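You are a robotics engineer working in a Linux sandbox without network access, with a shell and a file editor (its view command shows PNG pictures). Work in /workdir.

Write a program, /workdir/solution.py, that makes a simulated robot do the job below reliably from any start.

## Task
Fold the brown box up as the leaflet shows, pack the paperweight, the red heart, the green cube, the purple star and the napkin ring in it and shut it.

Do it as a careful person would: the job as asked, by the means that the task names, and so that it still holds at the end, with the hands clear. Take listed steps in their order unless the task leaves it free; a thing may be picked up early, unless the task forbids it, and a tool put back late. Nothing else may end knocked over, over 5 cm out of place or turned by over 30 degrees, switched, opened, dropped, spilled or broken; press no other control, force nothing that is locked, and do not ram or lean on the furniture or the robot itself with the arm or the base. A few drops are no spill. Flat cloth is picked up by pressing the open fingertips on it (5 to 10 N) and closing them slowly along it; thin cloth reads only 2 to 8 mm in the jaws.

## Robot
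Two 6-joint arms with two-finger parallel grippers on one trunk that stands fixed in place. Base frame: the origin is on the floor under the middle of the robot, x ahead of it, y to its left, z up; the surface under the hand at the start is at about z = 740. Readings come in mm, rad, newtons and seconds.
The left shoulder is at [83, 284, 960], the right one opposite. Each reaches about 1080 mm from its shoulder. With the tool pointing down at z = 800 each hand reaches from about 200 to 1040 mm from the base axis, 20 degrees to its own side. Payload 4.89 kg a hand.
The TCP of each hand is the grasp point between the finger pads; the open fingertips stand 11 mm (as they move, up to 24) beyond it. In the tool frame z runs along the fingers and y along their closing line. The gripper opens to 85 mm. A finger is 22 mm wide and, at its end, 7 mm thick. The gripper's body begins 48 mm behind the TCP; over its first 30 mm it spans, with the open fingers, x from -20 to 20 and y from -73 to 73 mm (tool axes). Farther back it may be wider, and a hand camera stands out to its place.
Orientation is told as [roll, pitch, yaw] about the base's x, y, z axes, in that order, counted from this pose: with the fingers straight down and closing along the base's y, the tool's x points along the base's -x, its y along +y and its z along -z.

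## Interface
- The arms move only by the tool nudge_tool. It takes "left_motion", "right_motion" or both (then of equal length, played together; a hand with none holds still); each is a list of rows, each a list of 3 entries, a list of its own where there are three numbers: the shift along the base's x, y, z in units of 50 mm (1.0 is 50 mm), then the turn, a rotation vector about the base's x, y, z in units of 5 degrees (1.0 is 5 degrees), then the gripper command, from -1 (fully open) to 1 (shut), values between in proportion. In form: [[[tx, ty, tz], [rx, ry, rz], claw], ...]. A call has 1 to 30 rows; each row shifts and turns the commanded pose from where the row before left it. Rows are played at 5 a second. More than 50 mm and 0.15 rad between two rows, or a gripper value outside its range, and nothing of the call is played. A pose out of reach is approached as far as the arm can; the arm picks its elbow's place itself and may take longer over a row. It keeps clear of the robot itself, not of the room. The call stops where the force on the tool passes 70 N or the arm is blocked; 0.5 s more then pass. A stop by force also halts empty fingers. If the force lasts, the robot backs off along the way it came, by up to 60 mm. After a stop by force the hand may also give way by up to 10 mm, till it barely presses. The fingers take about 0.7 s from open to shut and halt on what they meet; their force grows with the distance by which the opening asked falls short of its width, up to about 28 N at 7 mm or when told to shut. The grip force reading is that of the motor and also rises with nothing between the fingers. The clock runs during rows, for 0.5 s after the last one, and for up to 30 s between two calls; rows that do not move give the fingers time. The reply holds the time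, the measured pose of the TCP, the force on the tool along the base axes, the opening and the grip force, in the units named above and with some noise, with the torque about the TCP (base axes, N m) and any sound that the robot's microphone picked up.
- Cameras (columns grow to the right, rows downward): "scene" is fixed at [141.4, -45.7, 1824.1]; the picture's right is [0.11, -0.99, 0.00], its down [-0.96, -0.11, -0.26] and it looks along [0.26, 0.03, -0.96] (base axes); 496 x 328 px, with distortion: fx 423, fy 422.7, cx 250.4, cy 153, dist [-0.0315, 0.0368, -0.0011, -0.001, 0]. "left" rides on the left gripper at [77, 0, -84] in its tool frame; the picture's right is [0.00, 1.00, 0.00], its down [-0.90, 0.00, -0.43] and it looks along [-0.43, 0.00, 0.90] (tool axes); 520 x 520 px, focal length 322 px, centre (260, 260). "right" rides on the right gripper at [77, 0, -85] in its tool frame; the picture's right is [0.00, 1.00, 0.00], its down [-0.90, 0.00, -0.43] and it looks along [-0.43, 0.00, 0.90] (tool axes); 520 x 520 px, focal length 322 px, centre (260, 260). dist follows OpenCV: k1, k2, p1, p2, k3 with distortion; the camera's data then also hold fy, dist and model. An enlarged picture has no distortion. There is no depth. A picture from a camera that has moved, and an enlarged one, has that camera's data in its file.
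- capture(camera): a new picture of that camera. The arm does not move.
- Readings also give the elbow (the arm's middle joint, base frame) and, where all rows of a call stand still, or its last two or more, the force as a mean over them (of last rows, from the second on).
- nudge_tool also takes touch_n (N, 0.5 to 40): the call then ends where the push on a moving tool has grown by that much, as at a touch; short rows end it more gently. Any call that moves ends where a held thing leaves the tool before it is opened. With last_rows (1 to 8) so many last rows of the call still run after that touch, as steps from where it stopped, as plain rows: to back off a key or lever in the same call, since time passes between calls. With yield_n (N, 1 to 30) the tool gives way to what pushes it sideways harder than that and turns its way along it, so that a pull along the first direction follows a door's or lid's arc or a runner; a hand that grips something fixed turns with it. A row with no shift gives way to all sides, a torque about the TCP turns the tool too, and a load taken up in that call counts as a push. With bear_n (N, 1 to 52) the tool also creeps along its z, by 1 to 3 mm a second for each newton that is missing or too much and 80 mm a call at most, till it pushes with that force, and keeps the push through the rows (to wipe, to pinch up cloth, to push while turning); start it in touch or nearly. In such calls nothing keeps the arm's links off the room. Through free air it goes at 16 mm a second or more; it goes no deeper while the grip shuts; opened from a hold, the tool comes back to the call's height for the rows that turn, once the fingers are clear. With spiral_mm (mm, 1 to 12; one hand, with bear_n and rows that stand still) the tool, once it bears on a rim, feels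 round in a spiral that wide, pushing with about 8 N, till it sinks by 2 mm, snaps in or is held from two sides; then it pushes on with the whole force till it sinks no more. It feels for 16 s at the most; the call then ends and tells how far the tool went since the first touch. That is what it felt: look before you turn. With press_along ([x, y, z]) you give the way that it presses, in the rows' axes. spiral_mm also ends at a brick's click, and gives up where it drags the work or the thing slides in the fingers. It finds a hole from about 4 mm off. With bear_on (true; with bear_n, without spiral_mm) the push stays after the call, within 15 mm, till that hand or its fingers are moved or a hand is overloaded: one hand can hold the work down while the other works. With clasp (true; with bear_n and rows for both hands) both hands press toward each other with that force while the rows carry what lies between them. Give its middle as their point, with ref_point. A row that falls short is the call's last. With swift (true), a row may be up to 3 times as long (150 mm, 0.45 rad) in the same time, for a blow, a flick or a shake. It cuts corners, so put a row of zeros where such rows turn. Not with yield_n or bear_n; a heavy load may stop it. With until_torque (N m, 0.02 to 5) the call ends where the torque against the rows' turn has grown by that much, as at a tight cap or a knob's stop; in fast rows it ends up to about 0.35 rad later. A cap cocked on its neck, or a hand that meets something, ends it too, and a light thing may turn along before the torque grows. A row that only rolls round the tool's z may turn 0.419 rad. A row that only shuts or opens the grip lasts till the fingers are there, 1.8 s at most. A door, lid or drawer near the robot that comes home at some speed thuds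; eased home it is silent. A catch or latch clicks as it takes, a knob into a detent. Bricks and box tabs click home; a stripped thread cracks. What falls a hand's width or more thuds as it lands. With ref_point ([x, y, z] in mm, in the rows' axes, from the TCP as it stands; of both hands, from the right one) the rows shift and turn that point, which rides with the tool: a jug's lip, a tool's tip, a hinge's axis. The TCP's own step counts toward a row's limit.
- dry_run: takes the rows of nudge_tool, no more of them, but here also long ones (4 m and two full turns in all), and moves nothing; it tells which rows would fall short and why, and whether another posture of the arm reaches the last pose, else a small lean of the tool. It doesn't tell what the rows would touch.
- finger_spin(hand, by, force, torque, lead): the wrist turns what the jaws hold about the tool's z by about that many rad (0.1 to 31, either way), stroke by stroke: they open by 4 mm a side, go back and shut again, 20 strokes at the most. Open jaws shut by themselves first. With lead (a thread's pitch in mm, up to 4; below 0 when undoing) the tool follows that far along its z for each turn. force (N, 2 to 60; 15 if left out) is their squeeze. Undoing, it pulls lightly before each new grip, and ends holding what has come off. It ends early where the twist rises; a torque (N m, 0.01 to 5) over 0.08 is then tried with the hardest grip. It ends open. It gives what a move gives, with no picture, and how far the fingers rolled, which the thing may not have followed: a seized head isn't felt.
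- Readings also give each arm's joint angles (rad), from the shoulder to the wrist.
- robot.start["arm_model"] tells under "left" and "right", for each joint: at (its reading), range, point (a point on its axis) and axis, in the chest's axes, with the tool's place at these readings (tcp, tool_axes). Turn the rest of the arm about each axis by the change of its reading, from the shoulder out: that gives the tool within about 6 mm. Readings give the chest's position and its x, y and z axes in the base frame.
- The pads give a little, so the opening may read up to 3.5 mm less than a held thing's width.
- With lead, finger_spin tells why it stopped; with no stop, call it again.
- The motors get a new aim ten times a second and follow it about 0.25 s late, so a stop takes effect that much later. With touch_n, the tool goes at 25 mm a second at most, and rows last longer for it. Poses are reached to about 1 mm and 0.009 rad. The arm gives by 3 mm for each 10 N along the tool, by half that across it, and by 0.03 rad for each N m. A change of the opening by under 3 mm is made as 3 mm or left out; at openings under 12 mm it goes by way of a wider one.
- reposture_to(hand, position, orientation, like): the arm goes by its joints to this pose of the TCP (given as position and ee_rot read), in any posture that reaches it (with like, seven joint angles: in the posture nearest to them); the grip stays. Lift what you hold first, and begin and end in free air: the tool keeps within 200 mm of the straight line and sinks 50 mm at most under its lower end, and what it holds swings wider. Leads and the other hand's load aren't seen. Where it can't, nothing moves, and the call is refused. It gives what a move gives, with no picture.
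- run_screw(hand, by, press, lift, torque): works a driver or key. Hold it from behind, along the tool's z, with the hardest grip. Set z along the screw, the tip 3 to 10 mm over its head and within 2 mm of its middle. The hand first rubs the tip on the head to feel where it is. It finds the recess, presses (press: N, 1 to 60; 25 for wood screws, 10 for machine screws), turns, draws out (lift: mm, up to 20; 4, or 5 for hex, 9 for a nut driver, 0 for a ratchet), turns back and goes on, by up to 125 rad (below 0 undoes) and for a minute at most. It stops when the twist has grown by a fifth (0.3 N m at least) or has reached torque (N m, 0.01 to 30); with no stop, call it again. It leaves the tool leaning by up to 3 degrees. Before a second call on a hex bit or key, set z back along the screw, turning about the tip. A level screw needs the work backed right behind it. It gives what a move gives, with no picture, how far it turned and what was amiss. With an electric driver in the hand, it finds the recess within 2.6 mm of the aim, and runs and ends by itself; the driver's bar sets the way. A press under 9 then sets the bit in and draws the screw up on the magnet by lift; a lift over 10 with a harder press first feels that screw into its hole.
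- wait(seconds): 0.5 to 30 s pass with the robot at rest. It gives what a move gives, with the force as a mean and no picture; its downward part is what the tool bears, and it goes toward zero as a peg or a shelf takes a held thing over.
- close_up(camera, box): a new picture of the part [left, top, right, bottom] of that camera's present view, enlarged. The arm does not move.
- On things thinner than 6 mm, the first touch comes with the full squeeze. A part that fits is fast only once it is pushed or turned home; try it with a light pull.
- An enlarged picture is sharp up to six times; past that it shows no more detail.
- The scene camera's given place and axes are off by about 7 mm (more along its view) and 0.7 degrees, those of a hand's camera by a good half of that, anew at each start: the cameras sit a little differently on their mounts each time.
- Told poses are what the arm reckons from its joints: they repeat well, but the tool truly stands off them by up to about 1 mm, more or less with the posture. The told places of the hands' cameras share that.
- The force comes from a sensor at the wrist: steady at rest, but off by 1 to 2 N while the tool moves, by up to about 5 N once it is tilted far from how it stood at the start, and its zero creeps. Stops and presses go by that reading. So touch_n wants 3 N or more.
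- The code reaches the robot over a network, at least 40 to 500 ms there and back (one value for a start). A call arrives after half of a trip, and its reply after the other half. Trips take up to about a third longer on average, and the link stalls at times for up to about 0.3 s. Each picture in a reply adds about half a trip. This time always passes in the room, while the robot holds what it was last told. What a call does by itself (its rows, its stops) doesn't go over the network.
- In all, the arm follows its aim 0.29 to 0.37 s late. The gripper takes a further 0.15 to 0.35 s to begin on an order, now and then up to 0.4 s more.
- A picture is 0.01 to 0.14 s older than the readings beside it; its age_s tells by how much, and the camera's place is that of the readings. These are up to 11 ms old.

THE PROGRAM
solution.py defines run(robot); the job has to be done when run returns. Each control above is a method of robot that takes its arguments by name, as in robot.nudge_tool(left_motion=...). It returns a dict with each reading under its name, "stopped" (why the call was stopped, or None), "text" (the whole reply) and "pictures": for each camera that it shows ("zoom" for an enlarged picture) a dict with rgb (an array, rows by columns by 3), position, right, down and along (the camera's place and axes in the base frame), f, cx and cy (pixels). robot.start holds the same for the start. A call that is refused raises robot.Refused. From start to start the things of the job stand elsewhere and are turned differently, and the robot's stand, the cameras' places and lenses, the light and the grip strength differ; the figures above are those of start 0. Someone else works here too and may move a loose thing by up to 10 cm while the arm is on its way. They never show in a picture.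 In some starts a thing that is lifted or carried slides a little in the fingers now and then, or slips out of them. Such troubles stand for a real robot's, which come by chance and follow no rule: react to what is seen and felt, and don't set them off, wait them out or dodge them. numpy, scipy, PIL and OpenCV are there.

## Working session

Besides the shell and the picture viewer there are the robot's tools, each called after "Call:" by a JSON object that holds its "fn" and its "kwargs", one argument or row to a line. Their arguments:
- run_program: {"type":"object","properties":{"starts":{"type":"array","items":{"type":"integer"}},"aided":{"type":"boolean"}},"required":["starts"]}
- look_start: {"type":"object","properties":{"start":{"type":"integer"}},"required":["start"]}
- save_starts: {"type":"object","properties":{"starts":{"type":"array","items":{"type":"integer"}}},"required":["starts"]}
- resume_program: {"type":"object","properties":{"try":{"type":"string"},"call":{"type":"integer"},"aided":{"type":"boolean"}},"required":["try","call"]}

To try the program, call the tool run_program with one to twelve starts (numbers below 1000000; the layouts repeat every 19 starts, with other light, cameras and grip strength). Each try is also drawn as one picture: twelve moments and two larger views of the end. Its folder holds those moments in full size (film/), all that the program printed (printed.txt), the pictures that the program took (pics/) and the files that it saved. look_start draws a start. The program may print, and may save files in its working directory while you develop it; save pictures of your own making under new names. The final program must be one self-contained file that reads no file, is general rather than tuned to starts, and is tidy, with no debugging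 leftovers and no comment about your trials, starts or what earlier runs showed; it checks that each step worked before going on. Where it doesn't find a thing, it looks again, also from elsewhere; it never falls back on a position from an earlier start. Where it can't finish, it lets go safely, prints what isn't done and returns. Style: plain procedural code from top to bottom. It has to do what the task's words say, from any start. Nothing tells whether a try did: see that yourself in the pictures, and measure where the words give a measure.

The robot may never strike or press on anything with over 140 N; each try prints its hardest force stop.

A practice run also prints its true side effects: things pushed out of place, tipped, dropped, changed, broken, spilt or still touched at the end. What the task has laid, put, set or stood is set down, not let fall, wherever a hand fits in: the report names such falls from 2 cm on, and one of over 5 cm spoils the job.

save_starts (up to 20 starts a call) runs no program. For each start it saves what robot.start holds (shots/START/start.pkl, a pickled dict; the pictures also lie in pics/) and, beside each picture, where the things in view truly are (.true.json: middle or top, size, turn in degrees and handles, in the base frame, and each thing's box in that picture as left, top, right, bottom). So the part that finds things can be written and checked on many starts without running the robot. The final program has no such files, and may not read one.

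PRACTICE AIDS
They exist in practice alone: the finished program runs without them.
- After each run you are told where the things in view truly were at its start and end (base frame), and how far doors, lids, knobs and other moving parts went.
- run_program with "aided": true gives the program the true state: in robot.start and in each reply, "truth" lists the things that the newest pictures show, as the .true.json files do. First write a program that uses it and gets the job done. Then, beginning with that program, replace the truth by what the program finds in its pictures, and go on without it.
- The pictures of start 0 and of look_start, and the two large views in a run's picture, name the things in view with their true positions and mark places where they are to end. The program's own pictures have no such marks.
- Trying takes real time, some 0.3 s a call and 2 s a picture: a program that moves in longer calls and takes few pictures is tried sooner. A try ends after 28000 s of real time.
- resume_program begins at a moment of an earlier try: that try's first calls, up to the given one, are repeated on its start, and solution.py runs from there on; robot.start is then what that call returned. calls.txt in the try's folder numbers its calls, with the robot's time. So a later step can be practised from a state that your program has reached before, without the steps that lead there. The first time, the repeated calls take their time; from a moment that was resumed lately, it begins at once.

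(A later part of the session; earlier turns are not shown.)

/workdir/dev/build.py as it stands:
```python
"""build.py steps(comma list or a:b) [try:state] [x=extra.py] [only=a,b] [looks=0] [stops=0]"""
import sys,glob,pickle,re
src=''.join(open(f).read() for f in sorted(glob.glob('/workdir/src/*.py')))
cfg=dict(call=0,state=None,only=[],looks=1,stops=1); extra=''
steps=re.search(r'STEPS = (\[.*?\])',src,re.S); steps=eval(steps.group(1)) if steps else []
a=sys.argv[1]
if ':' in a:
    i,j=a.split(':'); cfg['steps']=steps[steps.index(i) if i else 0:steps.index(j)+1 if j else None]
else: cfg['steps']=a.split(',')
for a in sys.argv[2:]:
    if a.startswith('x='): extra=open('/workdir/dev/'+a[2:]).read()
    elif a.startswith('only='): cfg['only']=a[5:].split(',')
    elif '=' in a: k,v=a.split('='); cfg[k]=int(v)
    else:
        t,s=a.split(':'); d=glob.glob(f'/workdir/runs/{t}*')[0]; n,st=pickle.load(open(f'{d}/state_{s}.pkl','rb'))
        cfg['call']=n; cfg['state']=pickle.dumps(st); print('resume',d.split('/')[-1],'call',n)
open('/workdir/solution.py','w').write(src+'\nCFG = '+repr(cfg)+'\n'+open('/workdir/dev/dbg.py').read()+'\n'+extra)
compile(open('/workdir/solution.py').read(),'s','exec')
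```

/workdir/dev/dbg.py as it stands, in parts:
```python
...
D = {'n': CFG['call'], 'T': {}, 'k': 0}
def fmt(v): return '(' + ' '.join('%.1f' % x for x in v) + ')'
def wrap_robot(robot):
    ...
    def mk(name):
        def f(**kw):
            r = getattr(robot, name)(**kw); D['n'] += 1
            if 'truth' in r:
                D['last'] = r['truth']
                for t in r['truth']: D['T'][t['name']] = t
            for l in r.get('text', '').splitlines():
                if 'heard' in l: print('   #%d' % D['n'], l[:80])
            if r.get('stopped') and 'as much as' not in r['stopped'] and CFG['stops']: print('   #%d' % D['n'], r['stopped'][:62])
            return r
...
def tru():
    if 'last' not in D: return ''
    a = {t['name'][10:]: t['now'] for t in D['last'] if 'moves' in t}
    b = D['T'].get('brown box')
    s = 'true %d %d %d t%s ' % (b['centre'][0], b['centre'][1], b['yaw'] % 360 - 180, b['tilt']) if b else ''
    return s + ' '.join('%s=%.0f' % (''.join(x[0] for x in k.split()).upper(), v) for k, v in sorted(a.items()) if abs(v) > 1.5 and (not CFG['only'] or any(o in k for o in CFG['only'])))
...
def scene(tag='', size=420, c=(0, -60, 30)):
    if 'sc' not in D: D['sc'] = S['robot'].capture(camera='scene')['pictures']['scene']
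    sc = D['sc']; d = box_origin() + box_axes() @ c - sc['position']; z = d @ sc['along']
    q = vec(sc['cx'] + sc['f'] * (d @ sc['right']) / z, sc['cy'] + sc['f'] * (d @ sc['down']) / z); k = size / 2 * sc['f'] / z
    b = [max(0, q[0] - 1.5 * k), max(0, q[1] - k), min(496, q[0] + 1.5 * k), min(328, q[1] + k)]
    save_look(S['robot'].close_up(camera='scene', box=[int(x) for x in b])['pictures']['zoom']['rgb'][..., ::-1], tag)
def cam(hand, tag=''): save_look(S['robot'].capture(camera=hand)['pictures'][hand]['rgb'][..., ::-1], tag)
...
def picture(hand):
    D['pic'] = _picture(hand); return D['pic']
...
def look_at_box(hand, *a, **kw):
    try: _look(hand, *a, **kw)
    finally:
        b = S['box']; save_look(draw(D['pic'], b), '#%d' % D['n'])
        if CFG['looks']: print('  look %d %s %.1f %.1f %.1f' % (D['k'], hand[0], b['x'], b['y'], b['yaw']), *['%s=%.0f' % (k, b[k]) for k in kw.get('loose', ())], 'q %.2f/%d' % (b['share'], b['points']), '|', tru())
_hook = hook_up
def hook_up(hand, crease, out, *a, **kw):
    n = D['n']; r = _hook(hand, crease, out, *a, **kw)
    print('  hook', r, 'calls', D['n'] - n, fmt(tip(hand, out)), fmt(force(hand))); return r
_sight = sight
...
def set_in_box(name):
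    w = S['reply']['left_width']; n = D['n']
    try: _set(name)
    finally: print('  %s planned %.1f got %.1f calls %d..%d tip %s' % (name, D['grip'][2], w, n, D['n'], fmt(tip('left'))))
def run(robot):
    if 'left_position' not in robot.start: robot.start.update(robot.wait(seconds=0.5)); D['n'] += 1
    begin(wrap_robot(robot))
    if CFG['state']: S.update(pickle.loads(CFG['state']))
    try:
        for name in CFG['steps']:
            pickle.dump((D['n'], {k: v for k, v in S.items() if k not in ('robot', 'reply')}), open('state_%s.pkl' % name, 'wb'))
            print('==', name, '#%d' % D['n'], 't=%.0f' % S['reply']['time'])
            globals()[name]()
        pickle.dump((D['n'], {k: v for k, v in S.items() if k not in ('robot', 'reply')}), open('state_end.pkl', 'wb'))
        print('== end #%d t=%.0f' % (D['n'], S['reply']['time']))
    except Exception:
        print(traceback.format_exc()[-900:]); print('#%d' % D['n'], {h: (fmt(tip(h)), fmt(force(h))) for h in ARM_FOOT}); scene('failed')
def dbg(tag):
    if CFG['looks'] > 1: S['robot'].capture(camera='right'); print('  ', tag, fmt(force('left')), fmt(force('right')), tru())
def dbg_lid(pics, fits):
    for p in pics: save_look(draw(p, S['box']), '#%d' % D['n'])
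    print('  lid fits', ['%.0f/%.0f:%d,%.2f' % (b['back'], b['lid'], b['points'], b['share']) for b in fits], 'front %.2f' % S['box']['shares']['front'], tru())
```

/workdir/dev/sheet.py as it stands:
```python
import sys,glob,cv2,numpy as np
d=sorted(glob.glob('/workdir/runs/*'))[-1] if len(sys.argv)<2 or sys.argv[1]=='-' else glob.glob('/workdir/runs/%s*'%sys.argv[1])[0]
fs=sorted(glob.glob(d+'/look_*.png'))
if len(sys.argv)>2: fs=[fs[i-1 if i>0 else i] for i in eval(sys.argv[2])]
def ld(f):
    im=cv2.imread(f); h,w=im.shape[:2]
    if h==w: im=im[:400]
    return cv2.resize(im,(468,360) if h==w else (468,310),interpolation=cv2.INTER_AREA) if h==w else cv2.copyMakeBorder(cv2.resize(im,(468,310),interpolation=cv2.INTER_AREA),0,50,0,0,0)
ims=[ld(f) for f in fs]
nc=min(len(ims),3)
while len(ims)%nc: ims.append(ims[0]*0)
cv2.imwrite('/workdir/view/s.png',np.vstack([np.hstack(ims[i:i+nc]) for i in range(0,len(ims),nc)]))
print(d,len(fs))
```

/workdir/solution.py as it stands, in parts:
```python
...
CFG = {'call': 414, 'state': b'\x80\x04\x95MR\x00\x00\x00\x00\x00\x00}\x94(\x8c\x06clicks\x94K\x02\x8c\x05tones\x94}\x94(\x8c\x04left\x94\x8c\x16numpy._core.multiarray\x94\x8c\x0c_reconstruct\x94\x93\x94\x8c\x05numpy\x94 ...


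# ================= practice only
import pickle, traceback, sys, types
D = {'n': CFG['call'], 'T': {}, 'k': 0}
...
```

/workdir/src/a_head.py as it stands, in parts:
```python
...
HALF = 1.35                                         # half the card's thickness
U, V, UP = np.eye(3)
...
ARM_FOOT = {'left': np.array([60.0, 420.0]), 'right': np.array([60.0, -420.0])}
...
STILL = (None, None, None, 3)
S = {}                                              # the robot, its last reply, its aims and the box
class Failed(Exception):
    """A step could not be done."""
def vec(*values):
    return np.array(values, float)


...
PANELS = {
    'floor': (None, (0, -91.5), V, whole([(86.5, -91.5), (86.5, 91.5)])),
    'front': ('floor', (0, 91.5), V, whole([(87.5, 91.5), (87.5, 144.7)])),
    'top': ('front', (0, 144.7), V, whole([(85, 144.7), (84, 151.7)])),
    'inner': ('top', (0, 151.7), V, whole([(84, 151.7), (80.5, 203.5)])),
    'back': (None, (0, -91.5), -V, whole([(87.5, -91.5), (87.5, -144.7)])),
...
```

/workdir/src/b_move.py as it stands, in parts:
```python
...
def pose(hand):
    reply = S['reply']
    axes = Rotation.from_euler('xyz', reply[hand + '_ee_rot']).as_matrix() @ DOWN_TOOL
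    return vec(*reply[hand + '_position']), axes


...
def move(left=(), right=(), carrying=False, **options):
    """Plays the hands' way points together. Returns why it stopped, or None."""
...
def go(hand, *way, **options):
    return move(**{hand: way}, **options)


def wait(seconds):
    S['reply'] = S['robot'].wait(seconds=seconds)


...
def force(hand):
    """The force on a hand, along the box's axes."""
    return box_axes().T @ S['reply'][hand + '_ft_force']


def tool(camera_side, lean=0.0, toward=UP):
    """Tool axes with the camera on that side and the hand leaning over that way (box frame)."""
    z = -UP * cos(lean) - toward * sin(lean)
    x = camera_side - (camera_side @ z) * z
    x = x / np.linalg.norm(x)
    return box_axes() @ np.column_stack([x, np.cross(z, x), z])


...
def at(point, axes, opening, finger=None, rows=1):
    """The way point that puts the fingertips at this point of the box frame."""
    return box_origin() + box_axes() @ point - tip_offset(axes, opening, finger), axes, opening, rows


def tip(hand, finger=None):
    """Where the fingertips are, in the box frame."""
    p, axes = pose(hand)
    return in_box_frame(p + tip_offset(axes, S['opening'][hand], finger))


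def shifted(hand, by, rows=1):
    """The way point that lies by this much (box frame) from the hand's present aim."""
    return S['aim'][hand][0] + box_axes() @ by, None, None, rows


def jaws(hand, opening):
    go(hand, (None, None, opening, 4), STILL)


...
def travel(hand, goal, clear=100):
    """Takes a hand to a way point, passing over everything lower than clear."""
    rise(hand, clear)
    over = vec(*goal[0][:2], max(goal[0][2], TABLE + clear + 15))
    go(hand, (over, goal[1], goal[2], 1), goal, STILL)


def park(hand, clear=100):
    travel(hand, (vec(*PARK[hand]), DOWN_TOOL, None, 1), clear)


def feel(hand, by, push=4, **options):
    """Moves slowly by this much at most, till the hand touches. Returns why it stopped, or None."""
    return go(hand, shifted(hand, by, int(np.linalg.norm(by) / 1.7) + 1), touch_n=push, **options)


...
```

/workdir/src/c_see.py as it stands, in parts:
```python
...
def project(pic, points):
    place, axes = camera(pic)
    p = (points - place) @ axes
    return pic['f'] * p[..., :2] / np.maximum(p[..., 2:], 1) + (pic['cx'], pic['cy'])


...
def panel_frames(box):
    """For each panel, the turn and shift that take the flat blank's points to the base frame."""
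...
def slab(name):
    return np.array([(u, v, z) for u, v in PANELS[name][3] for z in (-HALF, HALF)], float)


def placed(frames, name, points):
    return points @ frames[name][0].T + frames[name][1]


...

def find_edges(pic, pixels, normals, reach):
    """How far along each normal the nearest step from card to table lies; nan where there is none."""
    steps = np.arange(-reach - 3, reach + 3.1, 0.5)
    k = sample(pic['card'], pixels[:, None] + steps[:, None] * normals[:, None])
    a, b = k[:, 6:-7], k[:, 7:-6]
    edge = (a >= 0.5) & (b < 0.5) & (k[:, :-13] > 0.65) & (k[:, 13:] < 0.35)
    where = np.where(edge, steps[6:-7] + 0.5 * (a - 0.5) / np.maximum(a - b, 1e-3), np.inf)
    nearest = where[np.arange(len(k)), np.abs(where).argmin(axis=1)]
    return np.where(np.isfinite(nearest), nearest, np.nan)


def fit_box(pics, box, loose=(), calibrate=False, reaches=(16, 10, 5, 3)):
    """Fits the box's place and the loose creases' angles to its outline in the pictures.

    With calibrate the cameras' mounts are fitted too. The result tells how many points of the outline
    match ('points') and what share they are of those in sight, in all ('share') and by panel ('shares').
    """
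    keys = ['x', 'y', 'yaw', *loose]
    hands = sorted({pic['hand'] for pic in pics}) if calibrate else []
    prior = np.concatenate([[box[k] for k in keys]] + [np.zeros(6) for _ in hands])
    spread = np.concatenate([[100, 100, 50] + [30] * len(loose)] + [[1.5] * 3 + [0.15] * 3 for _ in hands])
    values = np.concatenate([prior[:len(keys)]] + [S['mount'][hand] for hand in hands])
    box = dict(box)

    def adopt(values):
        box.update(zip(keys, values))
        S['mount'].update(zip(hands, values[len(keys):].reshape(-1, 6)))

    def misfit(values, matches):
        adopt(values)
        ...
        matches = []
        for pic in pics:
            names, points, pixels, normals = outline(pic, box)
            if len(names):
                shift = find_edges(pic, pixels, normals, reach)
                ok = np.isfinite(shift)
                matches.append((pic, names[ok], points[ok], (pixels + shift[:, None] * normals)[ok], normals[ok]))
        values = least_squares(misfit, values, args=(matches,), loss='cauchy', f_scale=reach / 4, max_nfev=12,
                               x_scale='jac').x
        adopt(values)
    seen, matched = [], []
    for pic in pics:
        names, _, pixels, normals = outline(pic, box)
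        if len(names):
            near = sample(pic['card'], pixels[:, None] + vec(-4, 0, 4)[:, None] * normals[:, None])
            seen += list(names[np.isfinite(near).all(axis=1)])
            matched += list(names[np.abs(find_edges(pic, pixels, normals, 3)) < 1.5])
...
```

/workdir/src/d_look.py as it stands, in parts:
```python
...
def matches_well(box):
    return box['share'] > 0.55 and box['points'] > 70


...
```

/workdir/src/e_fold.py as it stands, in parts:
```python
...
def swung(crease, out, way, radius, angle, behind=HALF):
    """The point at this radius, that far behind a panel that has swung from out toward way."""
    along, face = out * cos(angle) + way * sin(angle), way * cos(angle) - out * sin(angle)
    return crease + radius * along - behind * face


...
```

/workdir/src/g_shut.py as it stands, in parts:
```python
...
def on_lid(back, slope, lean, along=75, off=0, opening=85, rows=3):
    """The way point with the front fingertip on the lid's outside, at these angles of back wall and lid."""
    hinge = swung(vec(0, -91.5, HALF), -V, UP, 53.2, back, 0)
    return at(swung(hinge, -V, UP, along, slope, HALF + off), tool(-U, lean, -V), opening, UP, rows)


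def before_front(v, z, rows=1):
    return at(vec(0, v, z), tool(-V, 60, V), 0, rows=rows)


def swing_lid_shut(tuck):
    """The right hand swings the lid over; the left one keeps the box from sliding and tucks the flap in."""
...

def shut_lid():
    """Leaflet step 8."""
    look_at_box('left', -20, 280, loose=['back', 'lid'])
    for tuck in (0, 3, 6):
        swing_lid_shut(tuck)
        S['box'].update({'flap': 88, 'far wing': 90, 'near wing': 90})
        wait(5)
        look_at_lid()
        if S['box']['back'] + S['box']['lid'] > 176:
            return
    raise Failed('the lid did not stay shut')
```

```bash
cd /workdir; python3 dev/sheet.py 041 "[2,3]"; ls runs/041_start17/pics | grep png | tail -12
```

```text
/workdir/runs/041_start17 2
492_right.png
501_left.png
504_right.png
511_right.png
513_right.png
515_right.png
519_right.png
521_right.png
529_left.png
532_right.png
534_scene.png
535_zoom.png
```

View /workdir/view/s.png

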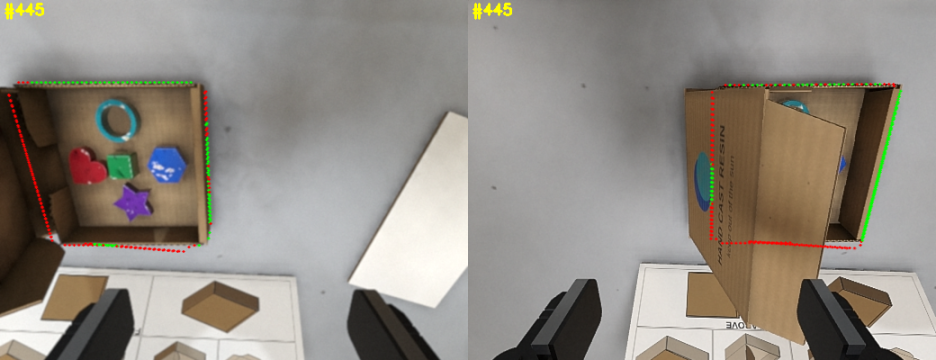

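```bash
cd /workdir; python3 - <<'E'
p='src/g_shut.py'; s=open(p).read()
old=s[s.index('def before_front'):s.index('def shut_lid')]
new='''def astride(slope, rows=3):
    """The way point with the rear fingertip behind the top of the back wall and the front one on the lid."""
    return at(vec(0, -91, 48), tool(-U, 185 - slope, -V), 85, -V, rows)


def before_front(v, z, rows=1):
    return at(vec(0, v, z), tool(-V, 60, V), 0, rows=rows)


def swing_lid_over():
    """The right hand swings the lid over the tray, while the left one keeps the box from sliding away."""
    back, slope = S['box']['back'], S['box']['back'] + S['box']['lid']
    travel('left', at(vec(0, 160, 110), tool(-U, 20, V), 0), 240)
    go('left', before_front(160, 110), before_front(125, 40), before_front(99 if slope < 140 else 125, 40, 4))
    if slope < 55:
        travel('right', on_lid(back, slope, 60, 225, 50, 0), 220)
        way = [on_lid(back, slope, 60, 125, 45, 0), on_lid(back + 12, slope + 15, 60, 125, 12, 0)]
    else:
        travel('right', on_lid(back, slope, min(185 - slope, 60), 100, 90), 240)
        way = [on_lid(back, slope, min(185 - slope, 60), 90, 10)]
    way += [on_lid(*step) for step in ((60, 72, 60, 100), (80, 100, 60), (90, 120, 55)) if step[1] > slope + 5]
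    way += [astride(step) for step in (135, 143, 151) if step > slope + 5]
    if go('right', *way, astride(max(slope, 159)), touch_n=18):
        raise Failed('the lid met something on its way')


def tuck_flap_in(deeper):
    """The left hand bends the flap in till it is behind the front wall, and the right one presses the lid home."""
    height = 80 if S['box']['back'] + S['box']['lid'] < 159 else 70
    dbg('159')
    go('left', before_front(128, 45), before_front(125, height), before_front(95, height), before_front(76 - deeper, height, 6), STILL); dbg('flap')
    jammed = move(left=[before_front(75 - deeper, 70, 5), before_front(78 - deeper, 69, 4)], right=[astride(165, 5), astride(169, 4)], touch_n=18); dbg('169')
    go('left', before_front(110, 84, 3), before_front(160, 110), at(vec(0, 160, 110), tool(-U, 20, V), 0))
    if not jammed and not go('right', astride(176, 6), touch_n=18):
        dbg('176')
        go('right', astride(182, 6), STILL); dbg('182')
        wait(5)
    go('right', shifted('right', vec(0, -5, 10), 3), shifted('right', vec(0, -70, 110)))
    park('right', 240)


def look_at_lid():
    """Measures from the front and from behind how far back wall and lid are shut."""
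    pics = []
    for hand, v in (('left', 90), ('right', -110)):
        travel(hand, at(vec(-40, v, 300), tool(-U), 85), 240)
        pics.append(picture(hand))
        park(hand, 240)
    guesses = [dict(S['box'], back=back, lid=lid, flap=flap) for back in range(28, 90, 10) for lid in range(2, 93, 6) for flap in (30, 65)]
    guesses += [dict(S['box'], back=88, lid=lid, flap=90) for lid in range(76, 93, 4)]
    guess = max(guesses, key=lambda box: sum(card_covered(pic, box) for pic in pics))
    S['box'] = fit_box(pics, guess, ['back', 'lid', 'flap'], reaches=(10, 5, 3, 3))
    dbg_lid(pics, [guess, S['box']])
    if not matches_well(S['box']):
        raise Failed('the lid was not recognised')


'''
s=s.replace(old,new)
s=s.replace('''    for tuck in (0, 3, 6):
        swing_lid_shut(tuck)
        S['box'].update({'flap': 88, 'far wing': 90, 'near wing': 90})
''','''    for deeper in (0, 3, 6):
        swing_lid_over()
        tuck_flap_in(deeper)
''')
open(p,'w').write(s)
p='src/c_see.py'; s=open(p).read()
s=s.replace('''def find_edges(''','''def card_covered(pic, box):
    """By how many pixels card outweighs table within the box's expected silhouette."""
    frames = panel_frames(box)
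    mask = np.zeros(pic['card'].shape, np.uint8)
    for name in PANELS:
        cv2.fillConvexPoly(mask, cv2.convexHull(np.int32(project(pic, placed(frames, name, slab(name))).round())), 1)
    return np.nansum(pic['card'][mask > 0] - 0.5)


def find_edges(''')
open(p,'w').write(s)
p='dev/dbg.py'; s=open(p).read()
s=s.replace("""['%.0f/%.0f:%d,%.2f' % (b['back'], b['lid'], b['points'], b['share']) for b in fits]""","""['%.0f/%.0f/%.0f:%d,%.2f' % (b['back'], b['lid'], b['flap'], b['points'], b['share']) for b in fits]""")
open(p,'w').write(s)
E
python3 dev/build.py shut_lid 039:end looks=2 only=lid,back\ wall,flap,wing
```

```text
resume 039_start17 call 414
```

Call:
{"fn": "resume_program", "kwargs": {
  "try": "039_start17",
  "call": 414,
  "aided": true
}}

```text
start 17: the program ran to its end; ended at 1180 s after 68 calls; force stops 0; side effects: none; picture: runs/042_start17/film.png
truly, at the start (base frame, mm): brown box middle [374.0, -252.0, 741.0], turned -159.0 degrees; paperweight middle [609.0, 160.0, 757.0], turned 75.0 degrees; brown box inside top [375.0, -253.0, 743.0], turned -159.0 degrees; red heart middle [547.0, 98.0, 757.0], turned 86.0 degrees; green cube middle [524.0, 183.0, 762.0], turned 97.0 degrees; purple star middle [459.0, 120.0, 757.0], turned 108.0 degrees; napkin ring middle [439.0, 206.0, 759.0], turned 119.0 degrees; box leaflet middle [706.0, -248.0, 873.0], turned -90.0 degrees; small carrying board middle [514.0, 146.0, 744.0], turned 75.0 degrees; brown box left back ear middle [521.0, -322.0, 741.0], turned to 0.0 degrees (shut 90.0, open 0.0); brown box left lid wing middle [553.0, -436.0, 741.0], turned to 0.0 degrees (shut 90.0, open 0.0); brown box left side middle [480.0, -212.0, 741.0], turned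 to 0.0 degrees (shut 90.0, open 0.0); teal t-shirt middle [657.0, 418.0, 786.0], its own corners (two of the hem, then the upper outer ends) [[662.0, 446.0, 786.0], [564.0, 408.0, 741.0], [640.0, 445.0, 741.0], [730.0, 299.0, 741.0]], the middle of its top edge [645.0, 390.0, 747.0], 12% lying open; brown box back wall middle [416.0, -363.0, 741.0], turned to -0.0 degrees (shut 90.0, open 0.0); brown box lid middle [455.0, -468.0, 741.0], turned to 0.0 degrees (shut 90.0, open 0.0); brown box left front ear middle [439.0, -102.0, 741.0], turned to -0.0 degrees (shut 90.0, open 0.0)
truly, at the end (base frame, mm): brown box middle [453.0, -255.0, 741.0], turned -177.0 degrees; paperweight middle [449.0, -209.0, 752.0], turned -27.0 degrees; brown box inside top [453.0, -257.0, 743.0], turned -177.0 degrees; red heart middle [461.0, -310.0, 752.0], turned 49.0 degrees; green cube middle [452.0, -262.0, 757.0], turned 93.0 degrees; purple star middle [501.0, -258.0, 752.0], turned -177.0 degrees; napkin ring middle [402.0, -264.0, 754.0], turned 138.0 degrees; brown box lid flap middle [459.0, -369.0, 969.0], turned to 49.5 degrees (shut 90.0, open 0.0); brown box lid middle [460.0, -383.0, 868.0], turned to 40.1 degrees (shut 90.0, open 0.0); brown box right lid wing middle [377.0, -367.0, 872.0], turned to 89.3 degrees (shut 90.0, open 0.0); brown box left lid wing middle [540.0, -359.0, 872.0], turned to 91.3 degrees (shut 90.0, open 0.0); small carrying board middle [514.0, 146.0, 744.0], turned 75.0 degrees; brown box back wall middle [459.0, -364.0, 762.0], turned to 48.7 degrees (shut 90.0, open 0.0); brown box right back ear middle [400.0, -346.0, 769.0], turned to 90.0 degrees (shut 90.0, open 0.0); brown box left back ear middle [515.0, -340.0, 769.0], turned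 to 90.0 degrees (shut 90.0, open 0.0); teal t-shirt middle [657.0, 418.0, 786.0], its own corners (two of the hem, then the upper outer ends) [[662.0, 446.0, 786.0], [564.0, 408.0, 741.0], [640.0, 445.0, 741.0], [730.0, 299.0, 741.0]], the middle of its top edge [645.0, 390.0, 747.0], 12% lying open
truly, parts that move: brown box left back ear turns from 90 (shut) to 0 (open) degrees: 0 at the start, 0 to 91.2 on the way, 90 at the end; brown box left lid wing turns from 90 (shut) to 0 (open) degrees: 0 at the start, 0 to 91.6 on the way, 91.3 at the end; brown box left side turns from 90 (shut) to 0 (open) degrees: 0 at the start, 0 to 89 on the way, 88.9 at the end; brown box back wall turns from 90 (shut) to 0 (open) degrees: -0 at the start, -0 to 90.5 on the way, 48.7 at the end; brown box lid turns from 90 (shut) to 0 (open) degrees: 0 at the start, -1.4 to 71.5 on the way, 40.1 at the end; brown box left front ear turns from 90 (shut) to 0 (open) degrees: -0 at the start, -0 to -0 on the way, -0 at the end; brown box right side turns from 90 (shut) to 0 (open) degrees: 89 at the start, 88.9 to 89 on the way, 88.9 at the end; brown box right back ear turns from 90 (shut) to 0 (open) degrees: 91 at the start, 89.3 to 91 on the way, 90 at the end
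== shut_lid #414 t=986
  look 1 l 451.3 -262.9 2.7 back=33 lid=1 q 0.90/198 | true 453 -263 3 t0 LLW=92 LF=61 RLW=89
   159 (-1.0 -2.3 1.7) (-0.4 -0.6 0.6) true 453 -262 3 t0 BW=90 L=68 LF=60
   flap (-0.3 0.6 1.0) (-2.6 -4.2 14.1) true 453 -262 3 t0 BW=89 L=64 LF=102
   169 (-0.4 -1.5 1.8) (1.5 -2.0 3.5) true 454 -262 3 t0 BW=88 L=70 LF=96
  lid fits ['78/2/30:198,0.90', '76/3/398:360,0.80'] front 1.00 true 454 -261 3 t0 BW=48 LLW=92 L=38 LF=50 RLW=89
   159 (-0.7 -3.6 1.4) (0.3 -1.8 -0.3) true 453 -258 3 t0 BW=90 L=67 LF=50 RLW=89
   flap (-0.7 1.9 1.8) (-1.5 -6.5 7.5) true 453 -258 3 t0 BW=87 L=67 LF=54 RLW=89
   169 (0.1 -1.8 0.7) (-0.0 -2.4 3.6) true 454 -258 3 t0 BW=87 L=71 LF=51 RLW=89
  lid fits ['48/44/30:360,0.80', '52/36/51:362,0.86'] front 0.98 true 454 -258 3 t0 BW=49 LLW=91 L=40 LF=50 RLW=89
   159 (-0.7 -2.9 1.5) (-0.8 -1.8 0.0) true 453 -256 3 t0 BW=90 LLW=91 L=67 LF=50
   flap (-1.0 3.6 1.2) (-1.4 -8.0 9.5) true 453 -256 3 t0 BW=87 LLW=91 L=66 LF=59
   169 (-0.1 -1.6 1.5) (-0.5 -2.1 2.9) true 453 -256 3 t0 BW=86 LLW=91 L=71 LF=57
  lid fits ['48/44/30:362,0.86', '52/36/51:369,0.86'] front 1.00 true 453 -255 3 t0 BW=49 LLW=91 L=40 LF=50 RLW=89
Traceback (most recent call last):
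  File "solution.py", line 1109, in run
    globals()[name]()
    ~~~~~~~~~~~~~~~^^
  File "solution.py", line 1008, in shut_lid
    raise Failed('the lid did not stay shut')
<run_path>.Failed: the lid did not stay shut

#480 {'left': ('(-4.8 455.1 349.4)', '(0.3 0.2 0.0)'), 'right': ('(-51.4 -344.1 348.9)', '(0.2 -0.4 -0.1)')}
```

```bash
cd /workdir; sed -n '415,432p' runs/042_start17/calls.txt | tr '\n' ';'; ls runs/042_start17/pics | grep png | tr '\n' ' ' | tail -c 420
```

```text
415 987.5 s nudge_tool;416 990.1 s nudge_tool;417 990.4 s capture;418 993.8 s nudge_tool;419 998.4 s nudge_tool;420 1002.3 s nudge_tool;421 1019.4 s nudge_tool;422 1019.6 s capture;423 1022.9 s nudge_tool;424 1023.1 s capture;425 1026.0 s nudge_tool;426 1026.3 s capture;427 1030.8 s nudge_tool;428 1032.8 s nudge_tool;429 1034.5 s nudge_tool;430 1037.5 s nudge_tool;431 1043.2 s wait;432 1045.1 s nudge_tool;473_left.png 476_left.png 481_right.png 483_right.png 485_right.png 494_left.png 497_right.png 503_right.png 505_right.png 507_right.png 516_left.png 519_right.png 525_right.png 527_right.png 529_right.png 538_left.png 541_right.png 543_scene.png 544_zoom.png 
```

```bash
cd /workdir; cat > dev/x2.py <<'E'
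def probe():
    def show(tag):
        wait(0.5); r = S['reply']; S['robot'].capture(camera='right'); a = tru(); S['robot'].capture(camera='left')
        print(tag, 'L', fmt(tip('left')), fmt(force('left')), r['left_torque'], 'R', fmt(tip('right', V)), fmt(force('right')), r['right_torque'], r['right_width'], a, '|', tru())
    S['opening'] = {'left': 0, 'right': 85}; S['aim'] = {h: pose(h) for h in ARM_FOOT}
    show('start')
    go('left', before_front(128, 45), before_front(125, 80), before_front(105, 80), STILL); show('105')
    for v in (97, 90, 83, 76):
        go('left', before_front(v, 80, 3), STILL); show(str(v))
    cam('left'); cam('right'); scene('x', 300, (0, 0, 50))
E
python3 dev/build.py probe 039:end x=x2.py only=lid,back\ wall,flap,wing,side
```

```text
resume 039_start17 call 414
```

Call:
{"fn": "resume_program", "kwargs": {
  "try": "042_start17",
  "call": 422,
  "aided": true
}}

```text
start 17: the program ran to its end; ended at 1043 s after 27 calls; force stops 0; side effects: box back is still touched; box lid is still touched; box flap is still touched; picture: runs/043_start17/film.png
truly, at the start (base frame, mm): brown box middle [374.0, -252.0, 741.0], turned -159.0 degrees; paperweight middle [609.0, 160.0, 757.0], turned 75.0 degrees; brown box inside top [375.0, -253.0, 743.0], turned -159.0 degrees; red heart middle [547.0, 98.0, 757.0], turned 86.0 degrees; green cube middle [524.0, 183.0, 762.0], turned 97.0 degrees; purple star middle [459.0, 120.0, 757.0], turned 108.0 degrees; napkin ring middle [439.0, 206.0, 759.0], turned 119.0 degrees; box leaflet middle [706.0, -248.0, 873.0], turned -90.0 degrees; small carrying board middle [514.0, 146.0, 744.0], turned 75.0 degrees; brown box left back ear middle [521.0, -322.0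, 741.0], turned to 0.0 degrees (shut 90.0, open 0.0); brown box left lid wing middle [553.0, -436.0, 741.0], turned to 0.0 degrees (shut 90.0, open 0.0); brown box left side middle [480.0, -212.0, 741.0], turned to 0.0 degrees (shut 90.0, open 0.0); teal t-shirt middle [657.0, 418.0, 786.0], its own corners (two of the hem, then the upper outer ends) [[662.0, 446.0, 786.0], [564.0, 408.0, 741.0], [640.0, 445.0, 741.0], [730.0, 299.0, 741.0]], the middle of its top edge [645.0, 390.0, 747.0], 12% lying open; brown box back wall middle [416.0, -363.0, 741.0], turned to -0.0 degrees (shut 90.0, open 0.0); brown box lid middle [455.0, -468.0, 741.0], turned to 0.0 degrees (shut 90.0, open 0.0); brown box left front ear middle [439.0, -102.0, 741.0], turned to -0.0 degrees (shut 90.0, open 0.0)
truly, at the end (base frame, mm): brown box middle [453.0, -262.0, 741.0], turned -177.0 degrees; paperweight middle [449.0, -216.0, 752.0], turned -27.0 degrees; brown box lid flap middle [450.0, -192.0, 852.0], turned to 94.9 degrees (shut 90.0, open 0.0); brown box wall top middle [449.0, -173.0, 795.0], turned to 84.2 degrees (shut 90.0, open 0.0); brown box lid middle [454.0, -277.0, 834.0], turned to 64.5 degrees (shut 90.0, open 0.0); brown box front wall middle [449.0, -170.0, 768.0], turned to 89.5 degrees (shut 90.0, open 0.0); brown box inner wall middle [449.0, -177.0, 769.0], turned to 95.0 degrees (shut 90.0, open 0.0); brown box back wall middle [458.0, -354.0, 768.0], turned to 88.6 degrees (shut 90.0, open 0.0); brown box right back ear middle [400.0, -352.0, 768.0], turned to 90.9 degrees (shut 90.0, open 0.0); brown box right lid wing middle [371.0, -269.0, 817.0], turned to 89.4 degrees (shut 90.0, open 0.0); brown box left lid wing middle [535.0, -261.0, 817.0],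 turned to 91.5 degrees (shut 90.0, open 0.0); brown box right side middle [366.0, -266.0, 768.0], turned to 88.9 degrees (shut 90.0, open 0.0); brown box left side middle [540.0, -257.0, 768.0], turned to 89.0 degrees (shut 90.0, open 0.0); box leaflet middle [706.0, -248.0, 873.0], turned -90.0 degrees; small carrying board middle [514.0, 146.0, 744.0], turned 75.0 degrees
truly, parts that move: brown box left back ear turns from 90 (shut) to 0 (open) degrees: 0 at the start, 0 to 91.2 on the way, 91.2 at the end; brown box left lid wing turns from 90 (shut) to 0 (open) degrees: 0 at the start, 0 to 91.6 on the way, 91.5 at the end; brown box left side turns from 90 (shut) to 0 (open) degrees: 0 at the start, 0 to 89 on the way, 89 at the end; brown box back wall turns from 90 (shut) to 0 (open) degrees: -0 at the start, -0 to 90.5 on the way, 88.6 at the end; brown box lid turns from 90 (shut) to 0 (open) degrees: 0 at the start, -1.4 to 67.6 on the way, 64.5 at the end; brown box left front ear turns from 90 (shut) to 0 (open) degrees: -0 at the start, -0 to -0 on the way, -0 at the end; brown box right side turns from 90 (shut) to 0 (open) degrees: 89 at the start, 88.9 to 89 on the way, 88.9 at the end; brown box right back ear turns from 90 (shut) to 0 (open) degrees: 91 at the start, 90.9 to 91 on the way, 90.9 at the end
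== probe #414 t=1020
start L (0.3 99.6 40.5) (-0.9 -2.5 1.9) [0.43, 0.02, 0.1] R (-0.5 -14.6 85.8) (-0.3 -0.8 0.3) [0.24, -0.01, -0.01] 85.1 true 453 -262 3 t0 BW=90 L=68 LF=60 | true 453 -262 3 t0 BW=90 LLW=92 LS=89 L=68 LF=60 RLW=89 RS=89
105 L (0.1 104.7 79.5) (-0.7 -2.5 1.3) [0.44, 0.04, 0.07] R (-0.5 -14.8 86.5) (0.3 -1.9 1.3) [0.27, 0.0, 0.0] 85.1 true 453 -262 3 t0 BW=90 LLW=92 LS=89 L=67 LF=62 RLW=89 RS=89 | true 453 -262 3 t0 BW=90 LLW=92 LS=89 L=67 LF=62 RLW=89 RS=89
97 L (0.3 97.2 79.4) (-0.4 -0.7 1.4) [0.47, 0.07, 0.02] R (-0.5 -15.4 88.3) (-0.1 -3.5 5.5) [0.51, 0.05, 0.03] 86.0 true 453 -262 3 t0 BW=89 LLW=92 LS=89 L=67 LF=68 RLW=89 RS=89 | true 453 -262 3 t0 BW=89 LLW=92 LS=89 L=67 LF=68 RLW=89 RS=89
90 L (-0.1 90.5 79.1) (0.5 1.1 1.6) [0.51, 0.03, 0.1] R (-0.5 -15.9 89.6) (-1.6 -4.6 9.0) [0.72, 0.01, 0.03] 86.0 true 453 -262 3 t0 BW=89 LLW=92 LS=89 L=66 LF=77 RLW=89 RS=89 | true 453 -262 3 t0 BW=89 LLW=92 LS=89 L=66 LF=77 RLW=89 RS=89
83 L (-0.0 84.0 78.1) (1.3 1.1 1.6) [0.55, 0.06, 0.11] R (-0.2 -16.3 90.7) (-2.2 -5.2 11.8) [0.86, 0.01, 0.07] 86.0 true 453 -262 3 t0 BW=89 LLW=92 LS=89 L=65 LF=86 RLW=89 RS=89 | true 453 -262 3 t0 BW=89 LLW=92 LS=89 L=65 LF=86 RLW=89 RS=89
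76 L (0.1 77.3 77.9) (0.9 1.5 0.8) [0.56, 0.04, 0.11] R (-0.2 -16.3 91.9) (-2.0 -5.4 14.2) [1.0, 0.06, 0.09] 86.4 true 453 -262 3 t0 BW=89 LLW=92 LS=89 L=64 LF=95 RLW=89 RS=89 | true 453 -262 3 t0 BW=89 LLW=92 LS=89 L=64 LF=95 RLW=89 RS=89
== end #441 t=1041
```

```bash
cd /workdir; python3 dev/sheet.py 043
```

```text
/workdir/runs/043_start17 3
```

View /workdir/view/s.png

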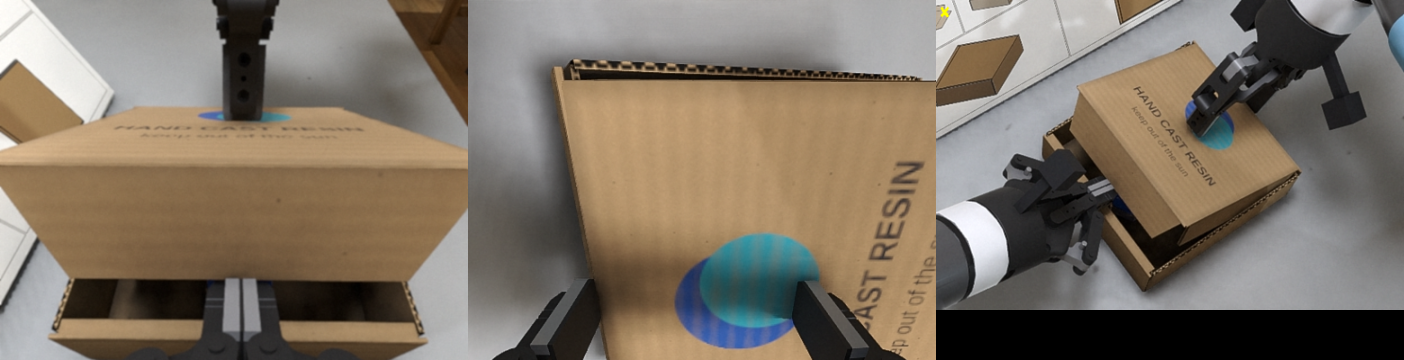

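```bash
cd /workdir; python3 - <<'E'
p='src/g_shut.py'; s=open(p).read()
old=s[s.index('def tuck_flap_in'):s.index("    if not jammed and not go")]
new='''def on_flap(slope, bend, along, rows=2):
    """The way point with the left fingertips on the flap's outside, at this slope of the lid and bend of the flap."""
    hinge = swung(vec(0, -91.5, 54.5), -V, UP, 173, slope, 0)
    return before_front(*swung(hinge, -V, UP, along, slope + bend, HALF + 2)[1:], rows)


def tuck_flap_in(deeper):
    """The left hand bends the flap in till it is behind the front wall, and the right one presses the lid home."""
    slope = np.clip(S['box']['back'] + S['box']['lid'], 158, 165)
    dbg('159')
    go('left', before_front(135, 45), before_front(135, 135), *[on_flap(slope, bend, 33 - bend / 50) for bend in np.linspace(10, 103 + deeper, 9)], STILL); dbg('flap')
    jammed = move(left=[on_flap(164.5, 104 + deeper, 31, 5), on_flap(168, 100 + deeper, 22, 4)], right=[astride(166, 5), astride(170, 4)], touch_n=18); dbg('170')
    go('left', before_front(110, 84, 3), before_front(160, 110), at(vec(0, 160, 110), tool(-U, 20, V), 0)); dbg('off')
'''
s=s.replace(old,new)
old=s[s.index("    guesses = [dict"):s.index("    if not matches_well(S['box']):\n        raise Failed('the lid was")]
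new='''    guesses = [dict(S['box'], back=back, lid=lid, flap=flap) for back in range(30, 81, 10) for lid in range(2, 93, 6) for flap in (25, 55)]
    guesses += [dict(S['box'], back=88, lid=lid, flap=flap) for lid in range(60, 93, 4) for flap in (55, 90)]
    guesses.sort(key=lambda box: -sum(card_covered(pic, box) for pic in pics))
    fits = [fit_box(pics, guess, ['back', 'lid', 'flap'], reaches=(10, 5, 3)) for guess in guesses[:4]]
    S['box'] = max(fits, key=lambda box: box['share'])
    dbg_lid(pics, fits)
'''
s=s.replace(old,new)
open(p,'w').write(s)
p='src/c_see.py'; s=open(p).read()
s=s.replace("""                               x_scale='jac').x""","""                               x_scale='jac', bounds=(prior - leeway, prior + leeway)).x""")
s=s.replace("""    values = np.concatenate([prior[:len(keys)]]""","""    leeway = np.concatenate([2 * spread[:len(keys)], 30 * spread[len(keys):]])
    values = np.concatenate([prior[:len(keys)]]""")
open(p,'w').write(s)
E
python3 dev/build.py shut_lid 039:end looks=2 only=lid,back\ wall,flap,wing
```

```text
resume 039_start17 call 414
```

Call:
{"fn": "resume_program", "kwargs": {
  "try": "039_start17",
  "call": 414,
  "aided": true
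}}

```text
start 17: the program ran to its end; ended at 1073 s after 30 calls; force stops 0; side effects: none; picture: runs/044_start17/film.png
truly, at the start (base frame, mm): brown box middle [374.0, -252.0, 741.0], turned -159.0 degrees; paperweight middle [609.0, 160.0, 757.0], turned 75.0 degrees; brown box inside top [375.0, -253.0, 743.0], turned -159.0 degrees; red heart middle [547.0, 98.0, 757.0], turned 86.0 degrees; green cube middle [524.0, 183.0, 762.0], turned 97.0 degrees; purple star middle [459.0, 120.0, 757.0], turned 108.0 degrees; napkin ring middle [439.0, 206.0, 759.0], turned 119.0 degrees; box leaflet middle [706.0, -248.0, 873.0], turned -90.0 degrees; small carrying board middle [514.0, 146.0, 744.0], turned 75.0 degrees; brown box left back ear middle [521.0, -322.0, 741.0], turned to 0.0 degrees (shut 90.0, open 0.0); brown box left lid wing middle [553.0, -436.0, 741.0], turned to 0.0 degrees (shut 90.0, open 0.0); brown box left side middle [480.0, -212.0, 741.0], turned to 0.0 degrees (shut 90.0, open 0.0); teal t-shirt middle [657.0, 418.0, 786.0], its own corners (two of the hem, then the upper outer ends) [[662.0, 446.0, 786.0], [564.0, 408.0, 741.0], [640.0, 445.0, 741.0], [730.0, 299.0, 741.0]], the middle of its top edge [645.0, 390.0, 747.0], 12% lying open; brown box back wall middle [416.0, -363.0, 741.0], turned to -0.0 degrees (shut 90.0, open 0.0); brown box lid middle [455.0, -468.0, 741.0], turned to 0.0 degrees (shut 90.0, open 0.0); brown box left front ear middle [439.0, -102.0, 741.0], turned to -0.0 degrees (shut 90.0, open 0.0)
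truly, at the end (base frame, mm): brown box middle [453.0, -259.0, 741.0], turned -177.0 degrees; small carrying board middle [514.0, 146.0, 744.0], turned 75.0 degrees; brown box back wall middle [457.0, -352.0, 768.0], turned to 87.8 degrees (shut 90.0, open 0.0); teal t-shirt middle [657.0, 418.0, 786.0], its own corners (two of the hem, then the upper outer ends) [[662.0, 446.0, 786.0], [564.0, 408.0, 741.0], [640.0, 445.0, 741.0], [730.0, 299.0, 741.0]], the middle of its top edge [645.0, 390.0, 747.0], 12% lying open
truly, parts that move: brown box left back ear turns from 90 (shut) to 0 (open) degrees: 0 at the start, 0 to 91.2 on the way, 89.9 at the end; brown box left lid wing turns from 90 (shut) to 0 (open) degrees: 0 at the start, 0 to 91.6 on the way, 91.5 at the end; brown box left side turns from 90 (shut) to 0 (open) degrees: 0 at the start, 0 to 89.6 on the way, 89.6 at the end; brown box back wall turns from 90 (shut) to 0 (open) degrees: -0 at the start, -0 to 90.5 on the way, 87.8 at the end; brown box lid turns from 90 (shut) to 0 (open) degrees: 0 at the start, -1.4 to 94 on the way, 94 at the end; brown box left front ear turns from 90 (shut) to 0 (open) degrees: -0 at the start, -0 to -0 on the way, -0 at the end; brown box right side turns from 90 (shut) to 0 (open) degrees: 89 at the start, 89 to 89.6 on the way, 89.6 at the end; brown box right back ear turns from 90 (shut) to 0 (open) degrees: 91 at the start, 89.9 to 91 on the way, 90 at the end
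== shut_lid #414 t=986
  look 1 l 451.3 -262.9 2.7 back=33 lid=1 q 0.89/194 | true 453 -263 3 t0 LLW=92 LF=61 RLW=89
   159 (-1.0 -2.1 2.2) (0.6 -1.5 0.5) true 452 -262 2 t0 BW=90 L=68 LF=60
   flap (-1.3 1.0 3.5) (-0.0 -4.9 -1.8) true 452 -261 2 t0 BW=88 L=71 LF=102
   170 (-0.9 1.5 1.7) (-1.1 -5.3 6.2) true 453 -261 2 t0 BW=89 L=79 LF=104
   off (-1.0 -0.5 0.4) (-0.3 -1.6 1.1) true 453 -261 2 t0 BW=89 LLW=92 L=81 LF=95 RLW=89
   176 (-1.0 -0.7 0.1) (-0.9 -1.0 1.0) true 453 -260 2 t0 BW=87 LLW=92 L=89 RLW=89
   182 (-1.0 -0.9 0.3) (-0.4 -1.3 3.1) true 453 -259 3 t0 BW=88 LLW=92 L=93 RLW=89
  lid fits ['86/140/90:385,0.91', '87/90/90:380,0.83', '87/89/76:397,0.84', '87/89/56:359,0.80'] front 1.00 true 453 -259 3 t0 BW=88
== end #444 t=1073
```

```bash
cd /workdir; python3 - <<'E'
import re
p='src/g_shut.py'; s=open(p).read()
s=s.replace("astride(182, 6), STILL); dbg('182')","astride(181, 6), STILL); dbg('181')")
s=s.replace("S['box'] = max(fits, key=lambda box: box['share'])","S['box'] = max(fits, key=lambda box: box['points'] * (box['lid'] < 100))")
s=s.replace("    if not matches_well(S['box']):\n        raise Failed('the lid was","    if not matches_well(S['box']) or S['box']['lid'] >= 100:\n        raise Failed('the lid was")
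open(p,'w').write(s)
E
cat > src/z_run.py <<'E'


# ---------------------------------------------------------------- the job

def begin(robot):
    S.update(robot=robot, reply=robot.start, clicks=0, tones={}, places={}, packed={})
    S['aim'] = {hand: pose(hand) for hand in ARM_FOOT}
    S['opening'] = {hand: 85 for hand in ARM_FOOT}
    S['mount'] = {hand: np.zeros(6) for hand in ARM_FOOT}
    S['box'] = dict.fromkeys([*PANELS, 'x', 'y', 'yaw'], 0.0)


def let_go(hand):
    """Sets down what a hand holds, opens it and takes it up and away."""
    S['aim'][hand] = pose(hand)
    width = S['reply'][hand + '_width']
    if S['opening'][hand] == 0 and width > 15:
        feel(hand, -UP * max(tip(hand)[2], 2))
    if S['opening'][hand] == 0 and width > 1:
        jaws(hand, min(width + 14, 85))
    go(hand, (S['aim'][hand][0] - S['aim'][hand][1][:, 2] * 60, None, None, 6))
    park(hand, 240)


STEPS = ['survey', 'fold_sides', 'fold_ears', 'raise_front_wall', 'roll_inner_wall', 'lock_inner_wall', 'fold_back_wall', 'fold_wings_and_flap', 'set_tray_down', 'pack_things', 'shut_lid']
E
python3 - <<'E'
p='/workdir/dev/dbg.py'; s=open(p).read()
s=s.replace("            print('==', name, '#%d' % D['n'], 't=%.0f' % S['reply']['time'])","            print('==', name[:16], '#%d' % D['n'], *['%s=%.0f' % (k, S['box'][k]) for k in SHOW.get(name, ())])")
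s=s.replace("def run(robot):","SHOW = {'fold_sides': ['x', 'y', 'yaw'], 'fold_ears': ['x', 'y', 'yaw', 'far side', 'near side'], 'roll_inner_wall': ['front'], 'fold_wings_and_flap': ['floor'], 'set_tray_down': ['far wing', 'near wing', 'flap'], 'pack_things': ['back']}\ndef run(robot):")
s=s.replace("    print('  hook', r, 'calls', D['n'] - n, fmt(tip(hand, out)), fmt(force(hand))); return r","    if not r or D['n'] - n > 16: print('  hook', r, '#%d..%d' % (n, D['n']), fmt(tip(hand, out)), fmt(force(hand)))\n    return r")
s=s.replace("if 'heard' in l: print('   #%d' % D['n'], l[:80])","if 'heard' in l and 'click, click' not in l: print('   #%d' % D['n'], l[:80])")
s=s.replace("    finally: print('  %s planned","    finally:\n        if abs(D['grip'][2] - w) > 3 or CFG['looks'] or not 4 < tip('left')[2] < 11: print('  %s planned")
s=s.replace("print(traceback.format_exc()[-900:])","print(' < '.join(l.strip()[20:] for l in traceback.format_exc().splitlines()[::-1] if 'File' in l), traceback.format_exc().splitlines()[-1])")
s=s.replace("if CFG['looks']: print('  look","if CFG['looks'] or b['share'] < 0.68: print('  look")
open(p,'w').write(s)
E
python3 dev/build.py : looks=0 stops=0 only=zzz
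```

```text
(no output)
```

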